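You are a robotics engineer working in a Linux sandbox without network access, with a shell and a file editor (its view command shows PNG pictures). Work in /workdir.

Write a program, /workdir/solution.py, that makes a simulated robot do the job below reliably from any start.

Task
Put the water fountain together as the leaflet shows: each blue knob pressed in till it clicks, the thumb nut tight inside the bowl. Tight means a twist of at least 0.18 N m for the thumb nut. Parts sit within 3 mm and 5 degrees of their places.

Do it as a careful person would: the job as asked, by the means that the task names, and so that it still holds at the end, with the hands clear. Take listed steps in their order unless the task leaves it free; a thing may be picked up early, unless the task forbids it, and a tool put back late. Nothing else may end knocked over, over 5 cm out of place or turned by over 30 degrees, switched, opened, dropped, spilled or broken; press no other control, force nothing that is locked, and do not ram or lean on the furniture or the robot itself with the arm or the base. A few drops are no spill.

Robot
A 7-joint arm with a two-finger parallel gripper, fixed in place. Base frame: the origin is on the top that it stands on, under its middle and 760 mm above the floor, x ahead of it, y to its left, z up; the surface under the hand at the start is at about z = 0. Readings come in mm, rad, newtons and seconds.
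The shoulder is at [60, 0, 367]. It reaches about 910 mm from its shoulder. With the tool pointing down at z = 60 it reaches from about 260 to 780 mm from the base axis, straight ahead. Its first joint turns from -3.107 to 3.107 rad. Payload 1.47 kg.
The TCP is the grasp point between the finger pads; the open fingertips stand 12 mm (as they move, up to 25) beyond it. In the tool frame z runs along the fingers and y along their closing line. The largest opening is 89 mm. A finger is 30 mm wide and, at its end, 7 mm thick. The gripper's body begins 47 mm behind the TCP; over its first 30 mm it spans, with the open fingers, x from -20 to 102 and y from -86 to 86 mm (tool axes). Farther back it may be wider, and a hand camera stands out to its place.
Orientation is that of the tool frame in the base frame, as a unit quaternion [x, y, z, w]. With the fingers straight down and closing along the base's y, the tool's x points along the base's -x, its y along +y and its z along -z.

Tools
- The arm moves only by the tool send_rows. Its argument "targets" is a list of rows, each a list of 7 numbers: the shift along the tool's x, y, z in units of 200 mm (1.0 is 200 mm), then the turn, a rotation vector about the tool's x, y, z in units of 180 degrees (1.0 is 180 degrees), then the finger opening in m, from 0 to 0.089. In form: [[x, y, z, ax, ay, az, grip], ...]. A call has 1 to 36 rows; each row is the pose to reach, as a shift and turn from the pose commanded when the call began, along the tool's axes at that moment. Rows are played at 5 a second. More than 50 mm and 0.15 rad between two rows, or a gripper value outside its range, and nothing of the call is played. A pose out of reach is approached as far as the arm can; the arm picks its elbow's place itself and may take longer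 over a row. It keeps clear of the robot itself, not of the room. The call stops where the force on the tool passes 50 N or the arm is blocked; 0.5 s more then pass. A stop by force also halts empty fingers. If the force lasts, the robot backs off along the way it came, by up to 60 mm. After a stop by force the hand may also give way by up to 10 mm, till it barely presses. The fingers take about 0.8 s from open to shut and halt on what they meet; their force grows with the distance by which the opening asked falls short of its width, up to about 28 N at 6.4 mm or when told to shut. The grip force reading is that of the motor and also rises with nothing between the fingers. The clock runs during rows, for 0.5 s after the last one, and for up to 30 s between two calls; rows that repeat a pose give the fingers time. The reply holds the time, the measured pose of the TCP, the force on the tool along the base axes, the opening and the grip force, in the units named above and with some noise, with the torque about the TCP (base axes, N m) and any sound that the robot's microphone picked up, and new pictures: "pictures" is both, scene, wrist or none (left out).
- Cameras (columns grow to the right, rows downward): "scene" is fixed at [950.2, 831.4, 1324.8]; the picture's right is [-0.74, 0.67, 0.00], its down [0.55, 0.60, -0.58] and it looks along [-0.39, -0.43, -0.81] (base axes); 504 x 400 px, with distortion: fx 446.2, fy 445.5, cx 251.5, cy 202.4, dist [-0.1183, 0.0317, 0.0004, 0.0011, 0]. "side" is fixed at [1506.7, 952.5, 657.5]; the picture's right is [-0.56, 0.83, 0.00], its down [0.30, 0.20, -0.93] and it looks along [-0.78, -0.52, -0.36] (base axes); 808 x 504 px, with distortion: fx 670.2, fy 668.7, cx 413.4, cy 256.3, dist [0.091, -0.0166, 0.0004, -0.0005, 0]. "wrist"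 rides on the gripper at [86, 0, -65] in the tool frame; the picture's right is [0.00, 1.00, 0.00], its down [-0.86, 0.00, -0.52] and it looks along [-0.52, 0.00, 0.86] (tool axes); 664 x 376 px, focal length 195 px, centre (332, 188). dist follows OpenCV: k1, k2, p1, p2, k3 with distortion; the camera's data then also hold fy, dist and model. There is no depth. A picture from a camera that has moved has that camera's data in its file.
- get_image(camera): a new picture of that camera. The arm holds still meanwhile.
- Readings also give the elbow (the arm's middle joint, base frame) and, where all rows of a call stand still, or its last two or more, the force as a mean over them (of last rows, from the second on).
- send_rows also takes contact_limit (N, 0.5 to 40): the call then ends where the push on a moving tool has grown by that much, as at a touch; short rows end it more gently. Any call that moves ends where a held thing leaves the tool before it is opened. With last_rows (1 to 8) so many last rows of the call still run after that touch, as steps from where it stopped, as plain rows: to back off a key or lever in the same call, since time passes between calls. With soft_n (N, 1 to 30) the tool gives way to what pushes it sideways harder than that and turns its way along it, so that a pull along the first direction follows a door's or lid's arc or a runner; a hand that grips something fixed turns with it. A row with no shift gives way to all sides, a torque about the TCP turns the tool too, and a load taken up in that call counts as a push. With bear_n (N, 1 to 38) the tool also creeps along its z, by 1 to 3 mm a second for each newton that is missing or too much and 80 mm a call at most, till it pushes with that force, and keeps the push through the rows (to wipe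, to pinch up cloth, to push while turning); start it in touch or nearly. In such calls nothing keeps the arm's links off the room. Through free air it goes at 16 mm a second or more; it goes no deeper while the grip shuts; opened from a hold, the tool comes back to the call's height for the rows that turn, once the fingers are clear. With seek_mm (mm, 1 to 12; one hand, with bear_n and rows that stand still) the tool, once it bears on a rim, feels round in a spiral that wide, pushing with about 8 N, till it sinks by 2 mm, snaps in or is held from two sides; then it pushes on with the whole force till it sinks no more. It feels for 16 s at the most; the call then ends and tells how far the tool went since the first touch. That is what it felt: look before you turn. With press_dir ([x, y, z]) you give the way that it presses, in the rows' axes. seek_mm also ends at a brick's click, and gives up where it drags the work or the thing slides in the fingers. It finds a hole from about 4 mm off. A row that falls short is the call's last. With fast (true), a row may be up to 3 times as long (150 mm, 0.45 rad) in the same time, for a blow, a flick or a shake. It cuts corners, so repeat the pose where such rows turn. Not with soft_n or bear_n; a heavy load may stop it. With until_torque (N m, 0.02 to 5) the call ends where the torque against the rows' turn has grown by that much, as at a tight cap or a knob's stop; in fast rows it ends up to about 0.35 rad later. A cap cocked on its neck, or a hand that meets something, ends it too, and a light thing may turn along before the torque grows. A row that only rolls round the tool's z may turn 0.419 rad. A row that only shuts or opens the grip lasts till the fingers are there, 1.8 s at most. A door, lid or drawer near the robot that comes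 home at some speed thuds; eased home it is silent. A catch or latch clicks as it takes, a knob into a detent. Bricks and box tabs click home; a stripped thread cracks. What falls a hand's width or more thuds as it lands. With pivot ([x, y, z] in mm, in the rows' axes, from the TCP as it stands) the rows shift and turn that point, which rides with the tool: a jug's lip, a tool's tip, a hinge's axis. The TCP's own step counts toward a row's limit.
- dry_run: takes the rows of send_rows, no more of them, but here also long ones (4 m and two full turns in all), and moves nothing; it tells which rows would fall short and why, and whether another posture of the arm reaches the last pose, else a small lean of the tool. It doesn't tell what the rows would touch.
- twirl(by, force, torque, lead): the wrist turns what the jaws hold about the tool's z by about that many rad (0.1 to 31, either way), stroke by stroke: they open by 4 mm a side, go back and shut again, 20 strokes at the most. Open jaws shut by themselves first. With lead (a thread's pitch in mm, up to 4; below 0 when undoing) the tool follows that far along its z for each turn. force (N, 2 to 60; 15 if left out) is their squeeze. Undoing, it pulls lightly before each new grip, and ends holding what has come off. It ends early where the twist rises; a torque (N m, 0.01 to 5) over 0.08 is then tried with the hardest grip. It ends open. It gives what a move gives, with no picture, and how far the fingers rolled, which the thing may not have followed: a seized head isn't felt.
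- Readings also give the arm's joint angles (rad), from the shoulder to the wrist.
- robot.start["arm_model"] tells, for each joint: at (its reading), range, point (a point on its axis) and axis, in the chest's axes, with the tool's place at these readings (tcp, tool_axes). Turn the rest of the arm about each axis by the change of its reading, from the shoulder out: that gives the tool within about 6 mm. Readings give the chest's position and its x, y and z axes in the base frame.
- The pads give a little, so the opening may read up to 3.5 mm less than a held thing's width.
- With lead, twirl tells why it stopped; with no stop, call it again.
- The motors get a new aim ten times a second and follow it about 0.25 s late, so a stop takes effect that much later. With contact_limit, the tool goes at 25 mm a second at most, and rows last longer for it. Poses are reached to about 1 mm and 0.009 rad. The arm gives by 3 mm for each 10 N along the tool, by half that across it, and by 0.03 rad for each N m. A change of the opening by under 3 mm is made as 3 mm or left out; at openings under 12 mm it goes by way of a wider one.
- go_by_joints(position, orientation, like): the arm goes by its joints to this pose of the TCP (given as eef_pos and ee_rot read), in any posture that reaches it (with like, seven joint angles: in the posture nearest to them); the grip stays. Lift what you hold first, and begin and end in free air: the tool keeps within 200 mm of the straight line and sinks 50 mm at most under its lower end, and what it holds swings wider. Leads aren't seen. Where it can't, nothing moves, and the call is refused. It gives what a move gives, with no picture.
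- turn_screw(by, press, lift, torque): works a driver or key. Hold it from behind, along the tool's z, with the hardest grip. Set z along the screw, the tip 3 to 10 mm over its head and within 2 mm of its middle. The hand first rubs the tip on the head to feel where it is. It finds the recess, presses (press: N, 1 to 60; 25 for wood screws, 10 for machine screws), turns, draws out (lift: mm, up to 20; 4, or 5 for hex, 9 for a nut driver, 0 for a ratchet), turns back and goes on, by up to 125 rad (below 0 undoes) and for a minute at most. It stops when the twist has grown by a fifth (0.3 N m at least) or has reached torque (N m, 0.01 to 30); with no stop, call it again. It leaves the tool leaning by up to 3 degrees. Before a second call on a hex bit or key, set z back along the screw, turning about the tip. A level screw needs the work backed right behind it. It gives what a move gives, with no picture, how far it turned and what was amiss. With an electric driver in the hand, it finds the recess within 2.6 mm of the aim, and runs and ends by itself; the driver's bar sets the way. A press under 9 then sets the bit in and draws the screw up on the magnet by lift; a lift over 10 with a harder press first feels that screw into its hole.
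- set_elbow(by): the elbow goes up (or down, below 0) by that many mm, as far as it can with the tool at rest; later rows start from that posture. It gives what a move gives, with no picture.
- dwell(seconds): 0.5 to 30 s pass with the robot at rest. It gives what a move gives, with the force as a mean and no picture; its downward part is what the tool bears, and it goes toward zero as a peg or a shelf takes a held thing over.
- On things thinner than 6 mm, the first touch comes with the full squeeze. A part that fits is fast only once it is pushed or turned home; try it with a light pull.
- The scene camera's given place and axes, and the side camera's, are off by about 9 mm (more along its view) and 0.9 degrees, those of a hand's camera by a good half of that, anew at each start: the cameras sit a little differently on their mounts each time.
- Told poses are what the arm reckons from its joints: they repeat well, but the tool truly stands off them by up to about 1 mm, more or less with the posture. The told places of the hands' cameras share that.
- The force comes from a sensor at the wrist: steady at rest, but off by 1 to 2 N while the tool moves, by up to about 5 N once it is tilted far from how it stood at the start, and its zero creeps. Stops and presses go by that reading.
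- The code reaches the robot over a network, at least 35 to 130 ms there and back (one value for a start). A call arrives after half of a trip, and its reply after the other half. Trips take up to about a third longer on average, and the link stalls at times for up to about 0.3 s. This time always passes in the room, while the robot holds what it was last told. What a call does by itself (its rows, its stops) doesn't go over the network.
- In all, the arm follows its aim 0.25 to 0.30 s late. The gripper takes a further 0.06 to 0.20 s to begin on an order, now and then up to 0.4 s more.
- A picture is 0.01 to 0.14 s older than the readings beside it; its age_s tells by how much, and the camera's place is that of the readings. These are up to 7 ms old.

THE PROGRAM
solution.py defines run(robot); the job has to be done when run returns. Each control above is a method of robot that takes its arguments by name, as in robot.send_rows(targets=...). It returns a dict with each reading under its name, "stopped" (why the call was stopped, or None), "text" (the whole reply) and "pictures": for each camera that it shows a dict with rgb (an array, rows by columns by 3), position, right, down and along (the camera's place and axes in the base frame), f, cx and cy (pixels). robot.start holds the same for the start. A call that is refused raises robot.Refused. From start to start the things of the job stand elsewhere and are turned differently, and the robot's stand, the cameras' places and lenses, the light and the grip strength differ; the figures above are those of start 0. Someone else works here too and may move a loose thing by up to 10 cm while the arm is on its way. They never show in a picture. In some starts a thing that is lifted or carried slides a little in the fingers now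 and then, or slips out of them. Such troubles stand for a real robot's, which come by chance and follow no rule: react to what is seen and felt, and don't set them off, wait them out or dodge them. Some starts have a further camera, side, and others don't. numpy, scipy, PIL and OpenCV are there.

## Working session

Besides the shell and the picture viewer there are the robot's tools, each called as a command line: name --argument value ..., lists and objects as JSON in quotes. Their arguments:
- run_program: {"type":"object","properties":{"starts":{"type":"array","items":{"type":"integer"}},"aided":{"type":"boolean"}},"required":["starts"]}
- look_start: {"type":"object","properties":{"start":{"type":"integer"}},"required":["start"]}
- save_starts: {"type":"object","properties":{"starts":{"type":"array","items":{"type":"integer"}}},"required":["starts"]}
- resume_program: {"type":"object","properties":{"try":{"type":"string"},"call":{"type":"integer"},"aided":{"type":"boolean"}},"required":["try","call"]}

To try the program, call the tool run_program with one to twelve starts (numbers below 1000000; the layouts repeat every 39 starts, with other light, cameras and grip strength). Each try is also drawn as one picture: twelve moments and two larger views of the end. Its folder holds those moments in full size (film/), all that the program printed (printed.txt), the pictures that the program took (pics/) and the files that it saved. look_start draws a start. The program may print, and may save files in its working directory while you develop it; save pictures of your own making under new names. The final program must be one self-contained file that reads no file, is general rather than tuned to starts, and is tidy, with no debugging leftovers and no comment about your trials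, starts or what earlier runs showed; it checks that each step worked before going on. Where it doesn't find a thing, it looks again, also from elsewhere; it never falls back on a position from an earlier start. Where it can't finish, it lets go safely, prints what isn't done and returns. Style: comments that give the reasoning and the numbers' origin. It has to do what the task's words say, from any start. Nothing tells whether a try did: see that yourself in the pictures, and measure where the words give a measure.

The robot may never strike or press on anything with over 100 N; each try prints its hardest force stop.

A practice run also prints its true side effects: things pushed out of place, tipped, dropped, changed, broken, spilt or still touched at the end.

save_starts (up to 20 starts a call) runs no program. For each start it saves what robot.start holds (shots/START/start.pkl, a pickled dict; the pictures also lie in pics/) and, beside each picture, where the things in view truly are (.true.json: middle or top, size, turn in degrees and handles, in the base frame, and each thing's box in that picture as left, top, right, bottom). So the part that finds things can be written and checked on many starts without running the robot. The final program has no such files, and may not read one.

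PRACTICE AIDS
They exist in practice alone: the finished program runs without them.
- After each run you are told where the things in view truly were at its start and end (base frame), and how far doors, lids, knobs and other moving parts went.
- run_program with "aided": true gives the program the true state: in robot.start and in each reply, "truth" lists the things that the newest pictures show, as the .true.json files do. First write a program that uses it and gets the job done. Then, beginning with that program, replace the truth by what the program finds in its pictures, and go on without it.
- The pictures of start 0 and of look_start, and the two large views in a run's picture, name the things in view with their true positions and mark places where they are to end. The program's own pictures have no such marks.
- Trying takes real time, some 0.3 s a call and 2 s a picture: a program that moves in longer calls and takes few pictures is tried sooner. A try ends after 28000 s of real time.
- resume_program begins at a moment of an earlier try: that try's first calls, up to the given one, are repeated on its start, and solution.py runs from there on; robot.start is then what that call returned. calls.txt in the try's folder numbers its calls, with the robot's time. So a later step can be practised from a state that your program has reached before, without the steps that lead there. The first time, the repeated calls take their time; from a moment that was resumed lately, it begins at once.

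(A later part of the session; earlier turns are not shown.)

```bash
cd /workdir && cat src/0_head.py src/1_shapes.py src/2_arm.py
```

```text
"""Puts the water fountain together in the leaflet's order.

Lengths are in mm and angles in degrees, but for the joints (rad). A pose is a 4x4 matrix in
the base frame, where the table top is z = 0. A part's own frame has its origin in the middle
of its underside and z up, as the part sits in the finished fountain.
"""
import copy
import itertools

import cv2
import numpy as np
from scipy.spatial.transform import Rotation


class Trouble(Exception):
    """A step did not work out; the text says how."""


# ---------------------------------------------------------------------------------- poses

UP = np.array([0.0, 0.0, 1.0])


def shift(*xyz):
    pose = np.eye(4)
    pose[:3, 3] = np.hstack(xyz)
    return pose


def turn(axis, degrees):
    pose = np.eye(4)
    pose[:3, :3] = Rotation.from_euler(axis, degrees, degrees=True).as_matrix()
    return pose


def nudge(amounts):
    """The pose for a shift and a rotation vector."""
    pose = shift(amounts[:3])
    pose[:3, :3] = Rotation.from_rotvec(amounts[3:], degrees=True).as_matrix()
    return pose


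def inverse(pose):
    return np.linalg.inv(pose)


def carry(pose, points):
    """Points given in the frame of a pose (or of each of many), in the outer frame."""
    return points @ np.swapaxes(pose[..., :3, :3], -1, -2) + pose[..., None, :3, 3]


def unit(vectors):
    return vectors / np.maximum(np.linalg.norm(vectors, axis=-1, keepdims=True), 1e-9)


def bearing(vector):
    return np.degrees(np.arctan2(vector[1], vector[0]))


def heading(yaw):
    return turn("z", yaw)[:3, 0]


def upright(pose):
    return pose[2, 2] > 0.8


def apart(a, b):
    return np.linalg.norm(a[:3, 3] - b[:3, 3])


def raised(pose, height):
    return shift(0, 0, height) @ pose


def pointing_down(place, yaw, tilt=0.0):
    """A tool pose with the camera's side towards yaw and the fingers leaning that way by tilt."""
    return shift(place) @ turn("z", yaw) @ turn("x", 180) @ turn("y", tilt)


# --------------------------------------------------------------------------------- shapes

# Cylinders (radius, bottom, top) that enclose each round part, measured from pictures of it.
ROUND = {
    "foot": [(72, 0, 21), (34, 21, 34), (19, 34, 115), (10, 115, 136), (4.5, 136, 160)],
    "cross": [(20, 16, 38)],
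    "knob": [(4.5, 0, 12), (7.5, 12, 16), (11.3, 16, 34)],
    "washer": [(21, 0, 8)],
    "bowl": [(50, 0, 15), (64, 15, 75)],
    "nut": [(17, 0, 4), (9.5, 4, 29), (14.5, 29, 49)],
    "sieve": [(66, 0, 16), (8, 16, 32)],
    "lid": [(66, 0, 14), (56, 14, 28), (38, 28, 42), (11.5, 42, 65)],
}
SOCKET_REACH = 92.0                     # from the cross's middle to each of its sockets
SOCKETS = [turn("z", 90 * k) @ shift(SOCKET_REACH, 0, 0) for k in range(4)]
HOLDER_SIZE = np.array([210.0, 44.0, 20.0])
LEAFLET_WIDTH, LEAFLET_LENGTH, LEAFLET_LEAN = 420.0, 295.0, 25.0
SHOULDER = np.array([60.0, 0.0])        # the first joint's axis
WIDE_OPEN = 89.0


def cylinder(pose, radius, bottom, top):
    return inverse(pose @ shift(0, 0, (bottom + top) / 2)), np.array([radius, (top - bottom) / 2])


def box(pose, low, high):
    low, high = np.array(low, float), np.array(high, float)
    return inverse(pose @ shift((low + high) / 2)), (high - low) / 2


# The robot's own column, and the plate and pole that carry it.
COLUMN = cylinder(shift(SHOULDER, 0), 80, 0, 430)
STAND = [COLUMN, box(np.eye(4), (-150, -130, 60), (138, 222, 102)),
         cylinder(shift(-115, 165, 0), 30, 0, 1100)]


def solids(kind, pose):
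    """The boxes and cylinders that enclose a thing."""
    if kind == "holder":
        return [box(pose, HOLDER_SIZE * [-.5, -.5, 0], HOLDER_SIZE * [.5, .5, 1])]
    if kind == "leaflet":               # its frame: middle of the lower edge, y to the back
        board = pose @ turn("x", -LEAFLET_LEAN)
        return [box(board, (-LEAFLET_WIDTH / 2, -5, -30), (LEAFLET_WIDTH / 2, 90, LEAFLET_LENGTH))]
    found = [cylinder(pose, *size) for size in ROUND[kind]]
    if kind == "cross":
        for socket in SOCKETS:
            found += [cylinder(pose @ socket, 10.5, 16, 38), cylinder(pose @ socket, 5, 0, 16),
                      box(pose @ socket, (-SOCKET_REACH, -4.5, 14), (0, 4.5, 36))]
    return found


def skin(kind):
    """Balls (x, y, z, radius) over a part's surface, to test its clearance while it is held."""
    around = np.radians(np.arange(0, 360, 22.5))
    balls = [(radius * np.cos(a), radius * np.sin(a), z, 0)
             for radius, bottom, top in ROUND[kind] for z in (bottom, top) for a in around]
    if kind == "cross":
        for socket in SOCKETS:
            x, y = socket[:2, 3]
            balls += [(x * part, y * part, 26, 10) for part in (.4, .6, .8, 1)] + [(x, y, 5, 5)]
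    return np.array(balls)


def fingertip(opening):
    """How far the fingertips stand beyond the TCP: they swing on links 55 long (12 to 25)."""
    return np.sqrt(55.0 ** 2 - (opening / 2 - 9) ** 2) - 30


def hand(opening):
    """Balls (x, y, z, radius) that make up the hand, in the tool frame."""
    tip, balls = fingertip(opening), []
    # A finger is 30 wide; its thickness grows with the distance from its end.
    for back, thick in ((0, 7), (6, 7), (12, 11), (18, 11), (25, 11), (32, 11), (38, 11),
                        (46, 20), (54, 28), (61, 35), (73, 39), (85, 42)):
        across = np.linspace(-15, 15, 6 if back < 40 else 3)
        balls += [(x, side * (opening / 2 + y), tip - back, 0)
                  for x in across for side in (-1, 1) for y in (0, thick)]
    balls += [(0, y, -67, 21) for y in (-32, -16, 0, 16, 32)]                  # body
    balls += [(0, y, z, 38) for y in (-16, 16) for z in (-105, -135)]
    balls += [(90, y, -74, 24) for y in (-6, 6)]                               # camera
    balls += [(70, 0, -100, 18), (50, 0, -120, 18), (-45, 0, -85, 24), (-45, 0, -107, 24)]
    balls += [(0, 0, z, 47) for z in (-170, -205, -240, -270)]                 # wrist
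    return np.array(balls, float)


def gaps(points, radii, obstacles, table=True):
    """For each set of balls (n, k, 3), its least distance from the obstacles and the table."""
    least = (points[..., 2] - radii).min(-1) if table else np.full(len(points), np.inf)
    low = points.min(1) - radii.max() - 60
    high = points.max(1) + radii.max() + 60
    for into, half in obstacles:
        middle, reach = -into[:3, :3].T @ into[:3, 3], np.linalg.norm(half)
        near = np.flatnonzero(((low < middle + reach) & (high > middle - reach)).all(1))
        local = carry(into, points[near])
        if len(half) == 2:
            local = np.stack([np.hypot(local[..., 0], local[..., 1]), local[..., 2]], -1)
        out = np.abs(local) - half
        distance = np.linalg.norm(np.maximum(out, 0), axis=-1) + np.minimum(out.max(-1), 0)
        least[near] = np.minimum(least[near], (distance - radii).min(-1))
    return least


def clearance(poses, balls, obstacles, table=True):
    """The least gap at each tool pose, for balls that ride with the tool."""
    return gaps(carry(np.array(poses), balls[:, :3]), balls[:, 3], obstacles, table)


# ------------------------------------------------------------------------------------ arm

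class Kinematics:
    """The arm's model from robot.start, for many postures at once."""

    def __init__(self, start):
        model, chest = start["arm_model"], np.array(start["chest position"])
        self.rest = np.array(model["at"])
        self.low, self.high = np.array(model["range"]).T
        self.points = np.array(model["point"]) + chest
        self.axes = unit(np.array(model["axis"]))
        self.crosses = np.array([np.cross(np.eye(3), axis) for axis in self.axes])
        self.tool = shift(np.array(model["tcp"]) + chest)
        self.tool[:3, :3] = Rotation.from_matrix(np.array(model["tool_axes"]).T).as_matrix()

    def forward(self, joints):
        """Tool poses, and the points and axes of the joints."""
        angles = (np.atleast_2d(joints) - self.rest)[:, :, None, None]
        link, points, axes = np.tile(np.eye(4), (len(angles), 1, 1)), [], []
        for i, (point, axis, cross) in enumerate(zip(self.points, self.axes, self.crosses)):
            points.append(link[:, :3, :3] @ point + link[:, :3, 3])
            axes.append(link[:, :3, :3] @ axis)
            link[:, :3, :3] = link[:, :3, :3] @ (np.eye(3) + np.sin(angles[:, i]) * cross
                                                 + (1 - np.cos(angles[:, i])) * (cross @ cross))
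            link[:, :3, 3] = points[-1] - link[:, :3, :3] @ point
        return link @ self.tool, np.stack(points, 1), np.stack(axes, 1)

    def solve(self, goals, joints, steps=30, pull=0.0):
        """Damped least squares from the given joints; pull draws the elbow up on the way.

        Returns the joints and whether they reach the goal within their ranges.
        """
        joints = np.array(np.atleast_2d(joints), float)
        for step in range(steps):
            poses, points, axes = self.forward(joints)
            # 300 mm, the length of a link, count as much as 1 rad.
            miss = np.hstack([(goals[:, :3, 3] - poses[:, :3, 3]) / 300, Rotation.from_matrix(
                goals[:, :3, :3] @ poses[:, :3, :3].transpose(0, 2, 1)).as_rotvec()])
            across = np.concatenate([np.cross(axes, poses[:, None, :3, 3] - points) / 300, axes], 2)
            jacobian = across.transpose(0, 2, 1)
            wish = np.zeros_like(joints)
            if step < steps - 6:
                wish[:, 2] = -pull * joints[:, 2]
            rest = miss[..., None] - jacobian @ wish[..., None]
            change = (across @ np.linalg.solve(jacobian @ across + 2e-4 * np.eye(6), rest))[..., 0]
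            change += wish
            joints += change / np.maximum(1, np.abs(change).max(1, keepdims=True) / 0.4)
            joints[:, ::2] = (joints[:, ::2] + np.pi) % (2 * np.pi) - np.pi
            joints[:, 1::2] = np.clip(joints[:, 1::2], self.low[1::2], self.high[1::2])
        inside = ((joints > self.low + 0.05) & (joints < self.high - 0.05)).all(1)
        return joints, inside & (np.linalg.norm(miss, axis=1) < 0.003)

    def postures(self, goals):
        """For each goal the easiest posture, elbow up, and its cost (inf: out of reach)."""
        goals = np.repeat(np.array(goals), 3, 0)
        joints = np.tile([0, 0, 0, 2.2, 0, 1.0, 0], (len(goals), 1))
        wrists = goals[:, :3, 3] - 250 * goals[:, :3, 2]
        joints[:, 0] = np.arctan2(wrists[:, 1] - SHOULDER[1], wrists[:, 0] - SHOULDER[0])
        joints[:, 4] = np.tile([-1.3, 0, 1.3], len(goals) // 3)
        joints, reached = self.solve(goals, joints, 36, pull=0.3)
        # Rows need room to either side of every joint, and a wrist that is not stretched out.
        room = np.minimum(joints - self.low, self.high - joints)
        cost = (joints ** 2 @ [0.02, 0, 1, 0, 0.15, 0, 0.06]
                + 15 * (np.maximum(0.45 - room, 0) ** 2).sum(1)
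                + 2 * np.maximum(0.4 - joints[:, 5], 0) + 3 * np.maximum(1.1 - joints[:, 3], 0))
        cost = np.where(reached, cost, np.inf).reshape(-1, 3)
        return joints.reshape(-1, 3, 7)[np.arange(len(cost)), cost.argmin(1)], cost.min(1)

    def link_gaps(self, joints, obstacles):
        """The least gap of the elbow and the forearm; off its column the robot keeps by itself."""
        obstacles = [solid for solid in obstacles if solid is not COLUMN]
        points = self.forward(joints)[1]
        along = np.linspace(0, 1, 6)[:, None]
        line = points[:, 3:4] * (1 - along) + points[:, 5:6] * along
        return gaps(line, np.array([85.0, 85, 80, 70, 65, 60]), obstacles)


class Arm:
    """Moves the tool and keeps the newest readings."""

    def __init__(self, robot):
        self.robot, self.model, self.sounds = robot, Kinematics(robot.start), []
        self.read(robot.start)
        self.grip = self.width

    def read(self, reply, aim=None):
        """Takes in a reply. The tool scatters by 0.4 mm round its aim, so moves count from that."""
        self.reply, self.stopped = reply, reply["stopped"]
        self.pose = shift(reply["eef_pos"])
        self.pose[:3, :3] = Rotation.from_quat(reply["ee_rot"]).as_matrix()
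        self.aim = self.pose if aim is None or self.stopped or apart(aim, self.pose) > 3 else aim
        self.joints, self.width = np.array(reply["joint angles"]), reply["width"]
        self.force = np.array(reply.get("mean force", reply["contact_force"]))
        self.sounds += [line for line in reply["text"].splitlines() if line.startswith("heard")]

    def send(self, steps, **options):
        """Plays rows, given as poses relative to the tool."""
        rows = [[*(step[:3, 3] / 200), *(Rotation.from_matrix(step[:3, :3]).as_rotvec() / np.pi),
                 self.grip / 1000] for step in steps]
        self.read(self.robot.send_rows(targets=np.array(rows).tolist(), **options),
                  None if "bear_n" in options else self.aim @ steps[-1])

    def line(self, goal, speed=150.0, **options):
        """Goes straight to a pose (speed in mm/s); False if something stopped the tool."""
        step = inverse(self.aim) @ goal
        way, spin = step[:3, 3], Rotation.from_matrix(step[:3, :3]).as_rotvec(degrees=True)
        # Rows are played at 5 a second, 36 to a call, and may turn by 8.6 degrees each.
        count = int(max(np.linalg.norm(way) * 5 / speed, np.linalg.norm(spin) / 7)) + 1
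        poses = [self.aim @ nudge(np.append(way, spin) * k / count) for k in range(1, count + 1)]
        for first in range(0, count, 36):
            self.send(inverse(self.aim) @ poses[first:first + 36], **options)
            if self.stopped:
                return False
        return True

    def rest(self, **options):
        self.send([np.eye(4)] * 3, **options)

    def jaws(self, opening):
        self.grip = min(opening, WIDE_OPEN)
        self.send([np.eye(4)] * 2)

    def route(self, goal, balls, obstacles):
        """A way up, across and down to the goal, as low as is clear: two corners, and postures."""
        last, cost = self.model.postures([goal])
        if not np.isfinite(cost[0]):
            raise Trouble("a place is out of the arm's reach")
        ends = np.array([self.aim, goal])
        # Pass things at 25 mm, but for the ends, which may lie nearer to something.
        end_gaps = np.minimum(clearance(ends, balls, obstacles) - 1, 25)
        best = None
        # Stretching the arm on the way swings the elbow clear of the pole behind it.
        for height, stretch in itertools.product(np.arange(min(ends[:, 2, 3]), 520, 30), (0, 0.3, 0.6)):
            tops = ends.copy()
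            tops[:, 2, 3] = np.maximum(tops[:, 2, 3], height)
            corners, reached = self.model.solve(tops, [self.joints, last[0]], 14)
            if not reached.all():
                continue
            middle = corners.mean(0) + stretch * np.array([0, 1, 0, -1, 0, 0, 0])
            across = np.vstack([np.linspace(corners[0], middle, 13), np.linspace(middle, corners[1], 13)[1:]])
            poses = self.model.forward(across)[0]
            from_ends = np.linalg.norm(poses[:, None, :3, 3] - ends[:, :3, 3], axis=2)
            needed = np.minimum((end_gaps + 0.3 * from_ends).min(1), 25)
            spare = min((clearance(poses, balls, obstacles) - needed).min(),
                        self.model.link_gaps(across, obstacles).min())
            if best is None or spare > best[0] + 1:
                # Legs of up to 0.9 rad keep the robot's own way close to the one checked here.
                swing = np.abs(corners[1] - corners[0]).max()
                legs = 1 if swing < 0.9 and not stretch else 2 * int(swing / 1.8 + 1)
                best = spare, tops, across[24 // legs::24 // legs]
            if spare >= 0:
                break
        if best is None or best[0] < -15:
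            raise Trouble("the arm has no clear way")
        return best[1:]

    def travel(self, goal, balls, obstacles):
        """Goes to a pose in free air, in an easy posture; False if something stopped the arm."""
        tops, postures = self.route(goal, balls, obstacles)
        if apart(self.pose, tops[0]) > 3 and not self.line(tops[0]):
            return False
        for joints, pose in zip(postures, [*self.model.forward(postures)[0][:-1], tops[1]]):
            try:
                self.read(self.robot.go_by_joints(
                    position=pose[:3, 3].tolist(), like=joints.tolist(),
                    orientation=Rotation.from_matrix(pose[:3, :3]).as_quat().tolist()), pose)
            except self.robot.Refused:
                self.line(pose)
            if self.stopped:
                return False
        if apart(self.pose, goal) > 3 and not self.line(goal):
            return False
        return apart(self.pose, goal) < 6
```

```bash
cd /workdir && cat src/3_see.py src/4_find.py
```

```text
# ---------------------------------------------------------------------------------- sight

CAMERA_AT = np.array([86.0, 0.0, -65.0])        # in the tool frame


def looking_from(place, yaw, tilt=15.0):
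    """The tool pose that puts the camera at a place. At this tilt it sees 28 degrees ahead."""
    return pointing_down(place, yaw, tilt) @ shift(-CAMERA_AT)


def wood_colour(picture):
    """The table's colour in this light: the mean of the warmer, but not the warmest, pixels."""
    pixels = cv2.blur(picture["rgb"], (3, 3))[:220:3, ::3].reshape(-1, 3) + 1.0
    warmth = pixels[:, 0] / pixels[:, 2]
    low, high = np.percentile(warmth, [55, 90])
    wood = pixels[(warmth >= low) & (warmth <= high)].mean(0)
    return wood / wood.sum()


class View:
    """One picture of the hand camera, with the places of the camera and the fingers."""

    def __init__(self, picture, tool, opening, wood, mount):
        self.told = shift(picture["position"])
        self.told[:3, :3] = Rotation.from_matrix(np.transpose(
            [picture["right"], picture["down"], picture["along"]])).as_matrix()
        self.camera, self.tool, self.opening = self.told @ mount, tool, opening
        self.focal, self.middle = picture["f"], np.array([picture["cx"], picture["cy"]]) - 0.5
        rgb = cv2.GaussianBlur(picture["rgb"].astype(np.float32), (0, 0), 0.6)
        self.size = np.array(rgb.shape[1::-1])
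        # Colours are taken against the wood's, which cancels the light's cast. The floor
        # under the brightness keeps the noise of dark pixels, as between the planks, small.
        self.light = rgb.sum(2) + 0.15 * np.percentile(rgb.sum(2), 70)
        red, green, blue = np.moveaxis(rgb / wood.astype(np.float32) / self.light[..., None], 2, 0)
        self.cool, rosy = blue - (red + green) / 2, red - green
        # Each level is 0 on wood and about 1 on its material. Measured (cool, rosy): steel,
        # marble and glass (0.3, -0.1), blue (1.2, -0.3), brass (-0.4, 0.1), cork (-0.1, 0.1).
        shade = np.log(self.light)
        self.levels = {"grey": (self.cool - 2 * rosy) / 0.45,
                       "blue": (self.cool - 0.5) / 0.5,
                       "brass": (-self.cool - 0.08) / 0.22,
                       "cork": (rosy + 0.2 * np.minimum(self.cool, 0) - 0.01) / 0.06,
                       "dark": (cv2.GaussianBlur(shade, (0, 0), 10) - shade) / 0.5}
        self.shares, self.covered = {}, np.zeros(rgb.shape[:2], np.uint8)

    def past(self, covers):
        """This view without the pixels that some convex sets of points cover."""
        view = copy.copy(self)
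        view.covered = self.covered.copy()
        for points in covers:
            points = points[(points - self.camera[:3, 3]) @ self.camera[:3, 2] > 10]
            if len(points) > 2:
                corners = cv2.convexHull(self.project(points).round().astype(np.int32))
                cv2.fillConvexPoly(view.covered, corners, 1)
        return view

    def share(self, colour, blur):
        """How much of each pixel's neighbourhood has this colour, from 0 to 1."""
        if (colour, blur) not in self.shares:
            level = np.clip(self.levels[colour], 0, 1)
            self.shares[colour, blur] = cv2.GaussianBlur(level, (0, 0), blur)
        return self.shares[colour, blur]

    def project(self, points):
        local = (points - self.camera[:3, 3]) @ self.camera[:3, :3]
        return local[..., :2] / np.maximum(local[..., 2:], 1) * self.focal + self.middle

    def shows(self, points):
        """Which points lie in the picture, not covered and not behind the hand."""
        pixels = self.project(points)
        column, row = np.moveaxis(np.clip(pixels + 0.5, 0, self.size - 1).astype(int), -1, 0)
        seen = ((pixels > 3) & (pixels < self.size - 4)).all(-1) & (self.covered[row, column] == 0)
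        seen &= (points - self.camera[:3, 3]) @ self.camera[:3, 2] > 20
        eye = (self.camera[:3, 3] - self.tool[:3, 3]) @ self.tool[:3, :3]
        rays = (points - self.camera[:3, 3]) @ self.tool[:3, :3]
        for x in np.linspace(-16, 16, 7):       # where each ray passes through the fingers' width
            part = (x - eye[0]) / np.minimum(rays[..., 0], -1e-6)
            aside = np.abs(eye[1] + part * rays[..., 1]) - self.opening / 2
            back = fingertip(self.opening) - eye[2] - part * rays[..., 2]
            thick = np.interp(back, [8, 12, 34, 55], [9, 13, 14, 45])
            seen &= (part > 1) | (back < -2) | ((back < 48) & ((aside < -1.5) | (aside > thick)))
        return seen

    def steepness(self, points):
        return -unit(points - self.camera[:3, 3])[..., 2]


def sample(image, pixels):
    """An image's values at an (n, m, 2) array of places."""
    return cv2.remap(image, pixels.astype(np.float32), None, cv2.INTER_LINEAR,
                     borderMode=cv2.BORDER_REPLICATE)


def table_grid(step, height=0.0):
    """Points over the part of the table that the arm works on."""
    x, y = np.meshgrid(np.arange(-80, 780, step), np.arange(-700, 860, step), indexing="ij")
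    return np.dstack([x, y, np.full(x.shape, height)]).astype(float)


def calibrate(views):
    """Finds how the camera truly sits on the hand, which is up to about 10 mm off the told.

    Laid onto the table, all pictures must show the planks and their grain in the same places.
    That takes pictures from two heights and with the hand turned both ways.
    """
    mount, bare = np.eye(4), []
    for view in views:
        other = (np.abs(cv2.medianBlur(view.cool, 5) - 0.03) > 0.17).astype(np.uint8)
        other = cv2.dilate(cv2.morphologyEx(other, cv2.MORPH_OPEN, np.ones((5, 5))), np.ones((13, 13)))
        bare.append(1 - other.astype(np.float32))
    for step, blur in [(6, 1.7)] * 4 + [(4, 1.2)] * 6 + [(2.5, 1.0)] * 6:
        grid, shades, weights, effects = table_grid(step), [], [], []
        grid = grid[grid[:, 0, 0] > 160][:, np.abs(grid[0, :, 1] - 100) < 520]
        for view, wood in zip(views, bare):
            view.camera = view.told @ mount
            pixels, rays = view.project(grid), grid - view.camera[:3, 3]
            smooth = cv2.GaussianBlur(view.light, (0, 0), 0.5 * step * view.focal / view.camera[2, 3])
            flat = sample(smooth, pixels)
            shade = cv2.GaussianBlur(flat, (0, 0), blur) / cv2.GaussianBlur(flat, (0, 0), 3 * blur)
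            usable = view.shows(grid) & (view.steepness(grid) > 0.6) & (sample(wood, pixels) > 0.99)
            by_x, by_y = np.gradient(shade, step)
            slope = np.dstack([by_x, by_y, -(by_x * rays[..., 0] + by_y * rays[..., 1]) / rays[..., 2]])
            axes = view.camera[:3, :3]
            effects.append(-np.dstack([slope @ axes, np.radians(np.cross(rays, slope) @ axes)]))
            weights.append(cv2.erode(usable.astype(np.float32), np.ones((7, 7))))
            shades.append(shade)
        shades, weights, effects = np.array(shades), np.array(weights), np.array(effects)
        for _ in range(2):                      # the second time, what disagrees counts less
            misfit = shades - (weights * shades).sum(0) / (weights.sum(0) + 1e-6)
            weights = weights / (1 + (misfit / 0.14) ** 2)
        effects -= (weights[..., None] * effects).sum(0) / (weights.sum(0)[..., None] + 1e-6)
        used = weights > 0
        weighted = effects[used].T * weights[used]
        mount = mount @ nudge(-1.3 * np.linalg.solve(weighted @ effects[used] + 1e-4 * np.eye(6),
                                                     weighted @ misfit[used]))
    for view in views:
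        view.camera = view.told @ mount
    return mount


def lathe(*profile, at=np.eye(4)):
    """Corner points of a convex turned piece, from its (radius, height) pairs."""
    around = np.radians(np.arange(0, 360, 6))
    return carry(at, np.array([(r * np.cos(a), r * np.sin(a), z) for r, z in profile for a in around]))


def block(half_x, half_y, bottom, top, at=np.eye(4)):
    return carry(at, np.array(list(itertools.product((-half_x, half_x), (-half_y, half_y), (bottom, top)))))


def outline(pieces, pose, view):
    """Visible points on the outlines of convex pieces: colour, place, pixel, outward normal."""
    drawn = []
    for colour, corners in pieces:
        points = carry(pose, corners)
        pixels = view.project(points)
        order = cv2.convexHull(pixels.astype(np.float32), returnPoints=False)[:, 0]
        ring = np.append(order, order[0])
        sides = np.diff(pixels[ring], axis=0)
        normals = unit(sides[:, ::-1] * [1, -1])
        run = np.append(0, np.cumsum(np.linalg.norm(sides, axis=1)))
        count = int(np.clip(run[-1] / 2.5, 12, 110))
        at = (np.arange(count) + 0.5) * run[-1] / count
        places = np.stack([np.interp(at, run, points[ring, k]) for k in range(3)], 1)
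        drawn.append((colour, np.linalg.norm(points.mean(0) - view.camera[:3, 3]), pixels[order],
                      normals, places, normals[np.searchsorted(run, at).clip(1, len(order)) - 1]))
    found = []
    for piece in drawn:
        colour, distance, _, _, places, outward = piece
        pixels, keep = view.project(places), view.shows(places)
        for other in drawn:
            if other is not piece and (other[0] == colour or other[1] < distance):
                beyond = (pixels + outward) @ other[3].T - (other[2] * other[3]).sum(1)
                keep &= beyond.max(1) > 0
        if colour and keep.any():
            found.append((colour, places[keep], pixels[keep], outward[keep]))
    return found


class Edges:
    """A part's outline points of one colour in one view, and how they move with the part."""

    def __init__(self, view, colour, outlines, frame):
        self.view, self.colour = view, colour
        places, self.pixels, self.outward = (
            np.vstack([found[k] for found in outlines if found[0] == colour]) for k in (1, 2, 3))
        axes = frame[:3, :3].T
        moves = [np.broadcast_to(axis, places.shape) for axis in axes]
        moves += [np.radians(np.cross(axis, places - frame[:3, 3])) for axis in axes]
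        self.rates = (view.project(places + 0.01 * np.array(moves)) - self.pixels) / 0.01

    def contrast(self, trials, blur):
        """For each trial move, how much more of the colour lies inside than outside."""
        pixels = self.pixels + np.tensordot(trials, self.rates, 1)
        share, aside = self.view.share(self.colour, blur), self.outward * (1.5 * blur + 0.5)
        return (sample(share, pixels - aside) - sample(share, pixels + aside)).sum(1)

    def offsets(self, reach):
        """How far out the picture's edge lies from each point (pixels), and its strength."""
        steps = np.arange(-reach, reach + 0.01, 0.25)
        pixels = self.pixels[:, None] + steps[:, None] * self.outward[:, None]
        level, aside = self.view.levels[self.colour], self.outward[:, None] * 0.75
        drop = np.maximum(sample(level, pixels - aside) - sample(level, pixels + aside), 0)
        peak = np.maximum(drop - 0.6 * drop.max(1, keepdims=True), 0) + 1e-9
        return peak @ steps / peak.sum(1), np.minimum(drop.max(1) / 0.4, 1)


def edges_of(pieces, pose, views, frame):
    found = []
    for view in views:
        outlines = outline(pieces, pose, view)
        found += [Edges(view, colour, outlines, frame) for colour in sorted({o[0] for o in outlines})]
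    return found


def match(edges, trials, blur):
    """The mean contrast at each trial move, about 0.5 to 1 for a part that is there.

    Each colour counts alike, so that a small piece can tell similar parts apart.
    """
    groups = [[e for e in edges if e.colour == colour] for colour in sorted({e.colour for e in edges})]
    scores = [sum(e.contrast(trials, blur) for e in group) / (sum(len(e.pixels) for e in group) + 4)
              for group in groups]
    return np.mean(scores, 0) if scores else np.zeros(len(trials))


TRIALS = np.vstack([np.zeros(6), np.random.default_rng(0).uniform(-1, 1, (3000, 6))])


def fit(pieces, pose, views, frame, spans, polish=True):
    """Moves a pose until the pieces' outlines lie on the pictures' edges; returns it and its match.

    It may shift along and turn about the frame's axes, by about the six spans (mm, degrees).
    """
    spans, moved = np.array(spans, float), np.zeros(6)
    trials = TRIALS[:int(min(len(TRIALS), 8 ** np.count_nonzero(spans)))] * spans

    def current():
        return frame @ nudge(moved) @ inverse(frame) @ pose

    def edges():
        return edges_of(pieces, current(), views, frame @ shift(moved[:3]))

    for scale, blur in ((1, 2.0), (0.35, 1.0)):
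        moved += scale * trials[match(edges(), scale * trials, blur).argmax()]
    for reach in (3, 2.5, 2, 2) if polish else ():
        # Least squares across the edges. The spans hold what the pictures leave open.
        stiffness = np.diag(4 / np.maximum(spans, 1e-4) ** 2)
        pull = -stiffness @ moved
        for group in edges():
            offset, strength = group.offsets(reach)
            across = (group.rates * group.outward).sum(-1)
            weighted = across * strength / (1 + (offset / (0.4 * reach)) ** 2)
            stiffness, pull = stiffness + weighted @ across.T, pull + weighted @ offset
        moved += np.linalg.solve(stiffness, pull)
    return current(), match(edges(), np.zeros((1, 6)), 0.7)[0]


# ----------------------------------------------------------------------- what parts look like

def rod(start, end, radius):
    """Corner points of a round bar in the x-z plane."""
    return np.vstack([lathe((radius, 0), at=shift(x, 0, z) @ turn("y", 90))[::6] for x, z in (start, end)])


# Convex pieces and their colours, measured from close pictures. A piece with no colour only
# hides what is behind it. The sides of steel parts mirror the wood, so only their tops count.
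SPIGOT = [("brass", block(6.8, 6.8, 114.5, 136)), ("brass", lathe((4, 136), (4, 159), (3, 160)))]
LOOKS = {
    "foot": [("grey", lathe((72, 0), (72, 17), (69, 20))), ("", lathe((18, 110), (18, 114.5))),
             ("", lathe((14, 30), (14, 110)))] + SPIGOT,
    "cross": [("grey", lathe((20, 32), (20, 36.5), (18.5, 38)))] + [
        ("grey", carry(socket @ shift(-SOCKET_REACH, 0, 0), piece)) for socket in SOCKETS for piece in (
            rod((20, 26.5), (50, 31.5), 3.7), rod((50, 31.5), (82, 26.5), 3.7),
            lathe((10.3, 36), (9.5, 38), at=shift(SOCKET_REACH, 0, 0)))],
    "knob": [("blue", lathe((9.5, 16), (11.3, 18.5), (11.3, 31), (8.5, 34))),
             ("brass", lathe((7.5, 12), (7.5, 16))), ("brass", lathe((3.5, 0), (4.5, 1), (4.5, 12)))],
    "washer": [("cork", lathe((21, 0), (21, 8))), ("dark", lathe((4.8, 8)))],
    "bowl": [("grey", lathe((36, 0), (54, 18), (62, 42), (64, 62), (64, 75)))],
    "nut": [("brass", lathe((17, 0), (17, 4))), ("brass", lathe((9.5, 4), (9.5, 29))),
            ("brass", lathe((12, 29), (14.5, 31.5), (14.5, 47), (12.5, 49)))],
    "sieve": [("grey", lathe((66, 16), (66, 18)))],
    "lid": [("grey", lathe((66, 6), (60, 18), (48, 30), (30, 40), (12, 44))),
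            ("blue", lathe((9, 45), (11.5, 50), (11.5, 59), (9, 63), (4, 65)))],
    "holder": [("cork", block(105, 22, 0, 20))] + [
        ("dark", block(5.2, 5.2, 20, 20.1, shift(x, 0, 0))) for x in (-82.5, -27.5, 27.5, 82.5)],
    "leaflet": [("grey", block(LEAFLET_WIDTH / 2, 1, 0, LEAFLET_LENGTH, turn("x", -LEAFLET_LEAN)))],
}

# The round patch by which each part is first noticed: its colour, height in the part and radius.
MARKS = {"foot": ("grey", 18, 72), "cross": ("grey", 37, 20), "knob": ("blue", 25, 11),
         "washer": ("cork", 7, 21), "bowl": ("grey", 70, 64), "nut": ("brass", 25, 17),
         "sieve": ("grey", 17, 66), "lid": ("blue", 56, 11)}


def lying(kind, height, slope=0.0):
    """A part on its side, with its mark over the origin and its top towards +x."""
    return shift(0, 0, height) @ turn("y", 90 + slope) @ shift(0, 0, -MARKS[kind][1])


# The ways in which a part can rest on the table, and the turn after which each looks the same.
RESTS = {kind: [(np.eye(4), 0)] for kind in MARKS}
RESTS["cross"] = [(np.eye(4), 90)]
RESTS["knob"] = [(lying("knob", 11.3), 360), (shift(0, 0, 8), 0)]     # or upright in the holder
RESTS["nut"] = [(lying("nut", 15.5, 3), 360), (np.eye(4), 0)]


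def mark_of(kind, pose):
    return (pose @ shift(0, 0, MARKS[kind][1] if kind in MARKS else 0))[:3, 3]


def plan_view(views, colour, height, step):
    """The share of a colour at each place of a level, the steepest view counting the most."""
    grid = table_grid(step, height)
    total, weights = 0, 1e-3
    for view in views:
        weight = view.shows(grid) * np.maximum(view.steepness(grid), 0) ** 4
        total = total + weight * sample(view.share(colour, 0.7), view.project(grid))
        weights = weights + weight
    return (total / weights).astype(np.float32)


def peaks(scores, step, spacing, count):
    """The best places of a map made on table_grid, at least spacing apart."""
    grid, scores, found = table_grid(step)[..., :2], scores.copy(), []
    for _ in range(count):
        best = np.unravel_index(scores.argmax(), scores.shape)
        if scores[best] < 0.15:
            break
        found.append(grid[best])
        scores[np.linalg.norm(grid - grid[best], axis=2) < spacing] = 0
    return found


def patch_scores(plan, inner, outer):
    """How much more of a colour lies within one mask than within another, at each place."""
    return cv2.filter2D(plan, -1, inner / inner.sum() - outer / outer.sum())


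def best_rest(kind, place, views, known=np.eye(4)):
    """The pose and match of a part whose mark is within 8 mm of the place, however it rests.

    Of the yaws at which it looks the same, it gets the one nearest to a known pose's.
    """
    tries, first = [], bearing(known[:3, 0] if upright(known) else known[:3, 2])
    for rest, period in RESTS[kind]:
        for yaw in first + np.arange(-period / 2, period / 2 or 1, 22.5):
            pose = shift(place, 0) @ turn("z", yaw) @ rest
            spans = (8, 8, 0, 0, 0, 14 if period else 0)
            tries.append(fit(LOOKS[kind], pose, views, shift(place, 0), spans, polish=False) + (period,))
    pose, _, period = max(tries, key=lambda found: found[1])
    for spans in ((3, 3, 0, 0, 0, 10 if period else 0), (2, 2, 0, 0, 0, 8 if period else 0)):
        pose, score = fit(LOOKS[kind], pose, views, shift(mark_of(kind, pose)), spans)
    return pose, score


def steepest(views, place):
    """The two views that look down on a place best; at a slant the table's sheen looks grey."""
    point = np.array([place])
    seeing = [view for view in views if view.shows(point)[0]]
    return sorted(seeing, key=lambda view: (view.camera[2, 3] - place[2]) / view.steepness(point)[0] ** 4)[:2]


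def search(kind, views, count):
    """Likely poses of a kind of part on the table with their matches, the best first."""
    colour, _, radius = MARKS[kind]
    height, step = mark_of(kind, RESTS[kind][0][0])[2], 3
    x, y = np.mgrid[-33:34, -33:34] * step
    across, plan = np.hypot(x, y), plan_view(views, colour, height, step)
    masks = [(across <= radius, (across > radius + 3) & (across < radius + 14))]
    if kind == "cross":                 # its hub alone is too like any grey corner
        asides = [np.abs(np.dstack([x, y]) @ turn("z", yaw)[:2, :2]).min(2) for yaw in range(0, 90, 5)]
        masks = [((aside < 5) & (across < 98), (np.abs(aside - 16) < 4) & (across < 98)) for aside in asides]
    scores = np.max([patch_scores(plan, inner, outer) for inner, outer in masks], 0)
    found = [best_rest(kind, place, steepest(views, np.append(place, height)))
             for place in peaks(scores, step, max(radius, 20), count)]
    return sorted(found, key=lambda one: -one[1])


def search_long(kind, views):
    """The pose and match of the holder, by its row of holes, or of the leaflet, by its lower edge."""
    step = 3 if kind == "holder" else 8
    plan = plan_view(views, *(("dark", 20) if kind == "holder" else ("grey", 0)), step)
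    x, y = np.mgrid[-36:37, -36:37] * step
    tries = []
    for yaw in range(0, 180 if kind == "holder" else 360, 3):
        along, back = np.moveaxis(np.dstack([x, y]) @ turn("z", yaw)[:2, :2], 2, 0)
        if kind == "holder":
            inner = (np.abs(np.abs(np.abs(along) - 55) - 27.5) < 5) & (np.abs(back) < 5)
            outer = (np.abs(along) < 100) & (np.abs(back) < 5) & ~inner
        else:
            inner = (np.abs(along) < LEAFLET_WIDTH / 2) & (back > 0) & (back < 40)
            outer = (np.abs(along) < LEAFLET_WIDTH / 2 + 30) & (back > -30) & (back < 30) & ~inner
        scores = patch_scores(plan, inner, outer)
        tries += [(scores.max(), yaw, place) for place in peaks(scores, step, 0, 1)]
    found = [(None, 0.0)]
    for _, yaw, place in sorted(tries, key=lambda one: -one[0])[:3]:
        # A knob in or beside the holder may put the row of holes off by one.
        for along in (-55, 0, 55) if kind == "holder" else (0,):
            frame = shift(place, 0) @ turn("z", yaw) @ shift(along, 0, 0)
            seeing = steepest(views, frame[:3, 3]) if kind == "holder" else views
            found.append(fit(LOOKS[kind], frame, seeing, frame, (2 * step, 2 * step, 0, 0, 0, 3)))
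    return max(found, key=lambda one: one[1])



def spigot_yaw(place, views):
    """How the foot's square spigot is turned, from the edges of its top as seen from above."""
    x, y = np.mgrid[-40:41, -40:41] * 0.3
    grid, total = np.dstack([x + place[0], y + place[1], np.full(x.shape, 136.0)]), 0
    for view in views:
        by_x, by_y = np.gradient(cv2.GaussianBlur(sample(view.cool, view.project(grid)), (0, 0), 1.5))
        slopes = (by_x + 1j * by_y)[np.abs(np.hypot(x, y) - 8) < 2.5]
        # Four times their angle is the same for all four sides.
        total += (slopes ** 4 / (np.abs(slopes) ** 2 + 1e-12)).sum()
    return np.degrees(np.angle(total)) / 4


def hulls(kind, pose):
    """Convex sets of points that cover a thing in a picture; the flat holder hides nothing."""
    pieces = [lathe((radius, bottom), (radius, top)) for radius, bottom, top in ROUND.get(kind, [])]
    if kind in ("cross", "leaflet"):
        pieces += [corners for _, corners in LOOKS[kind]]
    return [carry(pose, corners) for corners in pieces]
```

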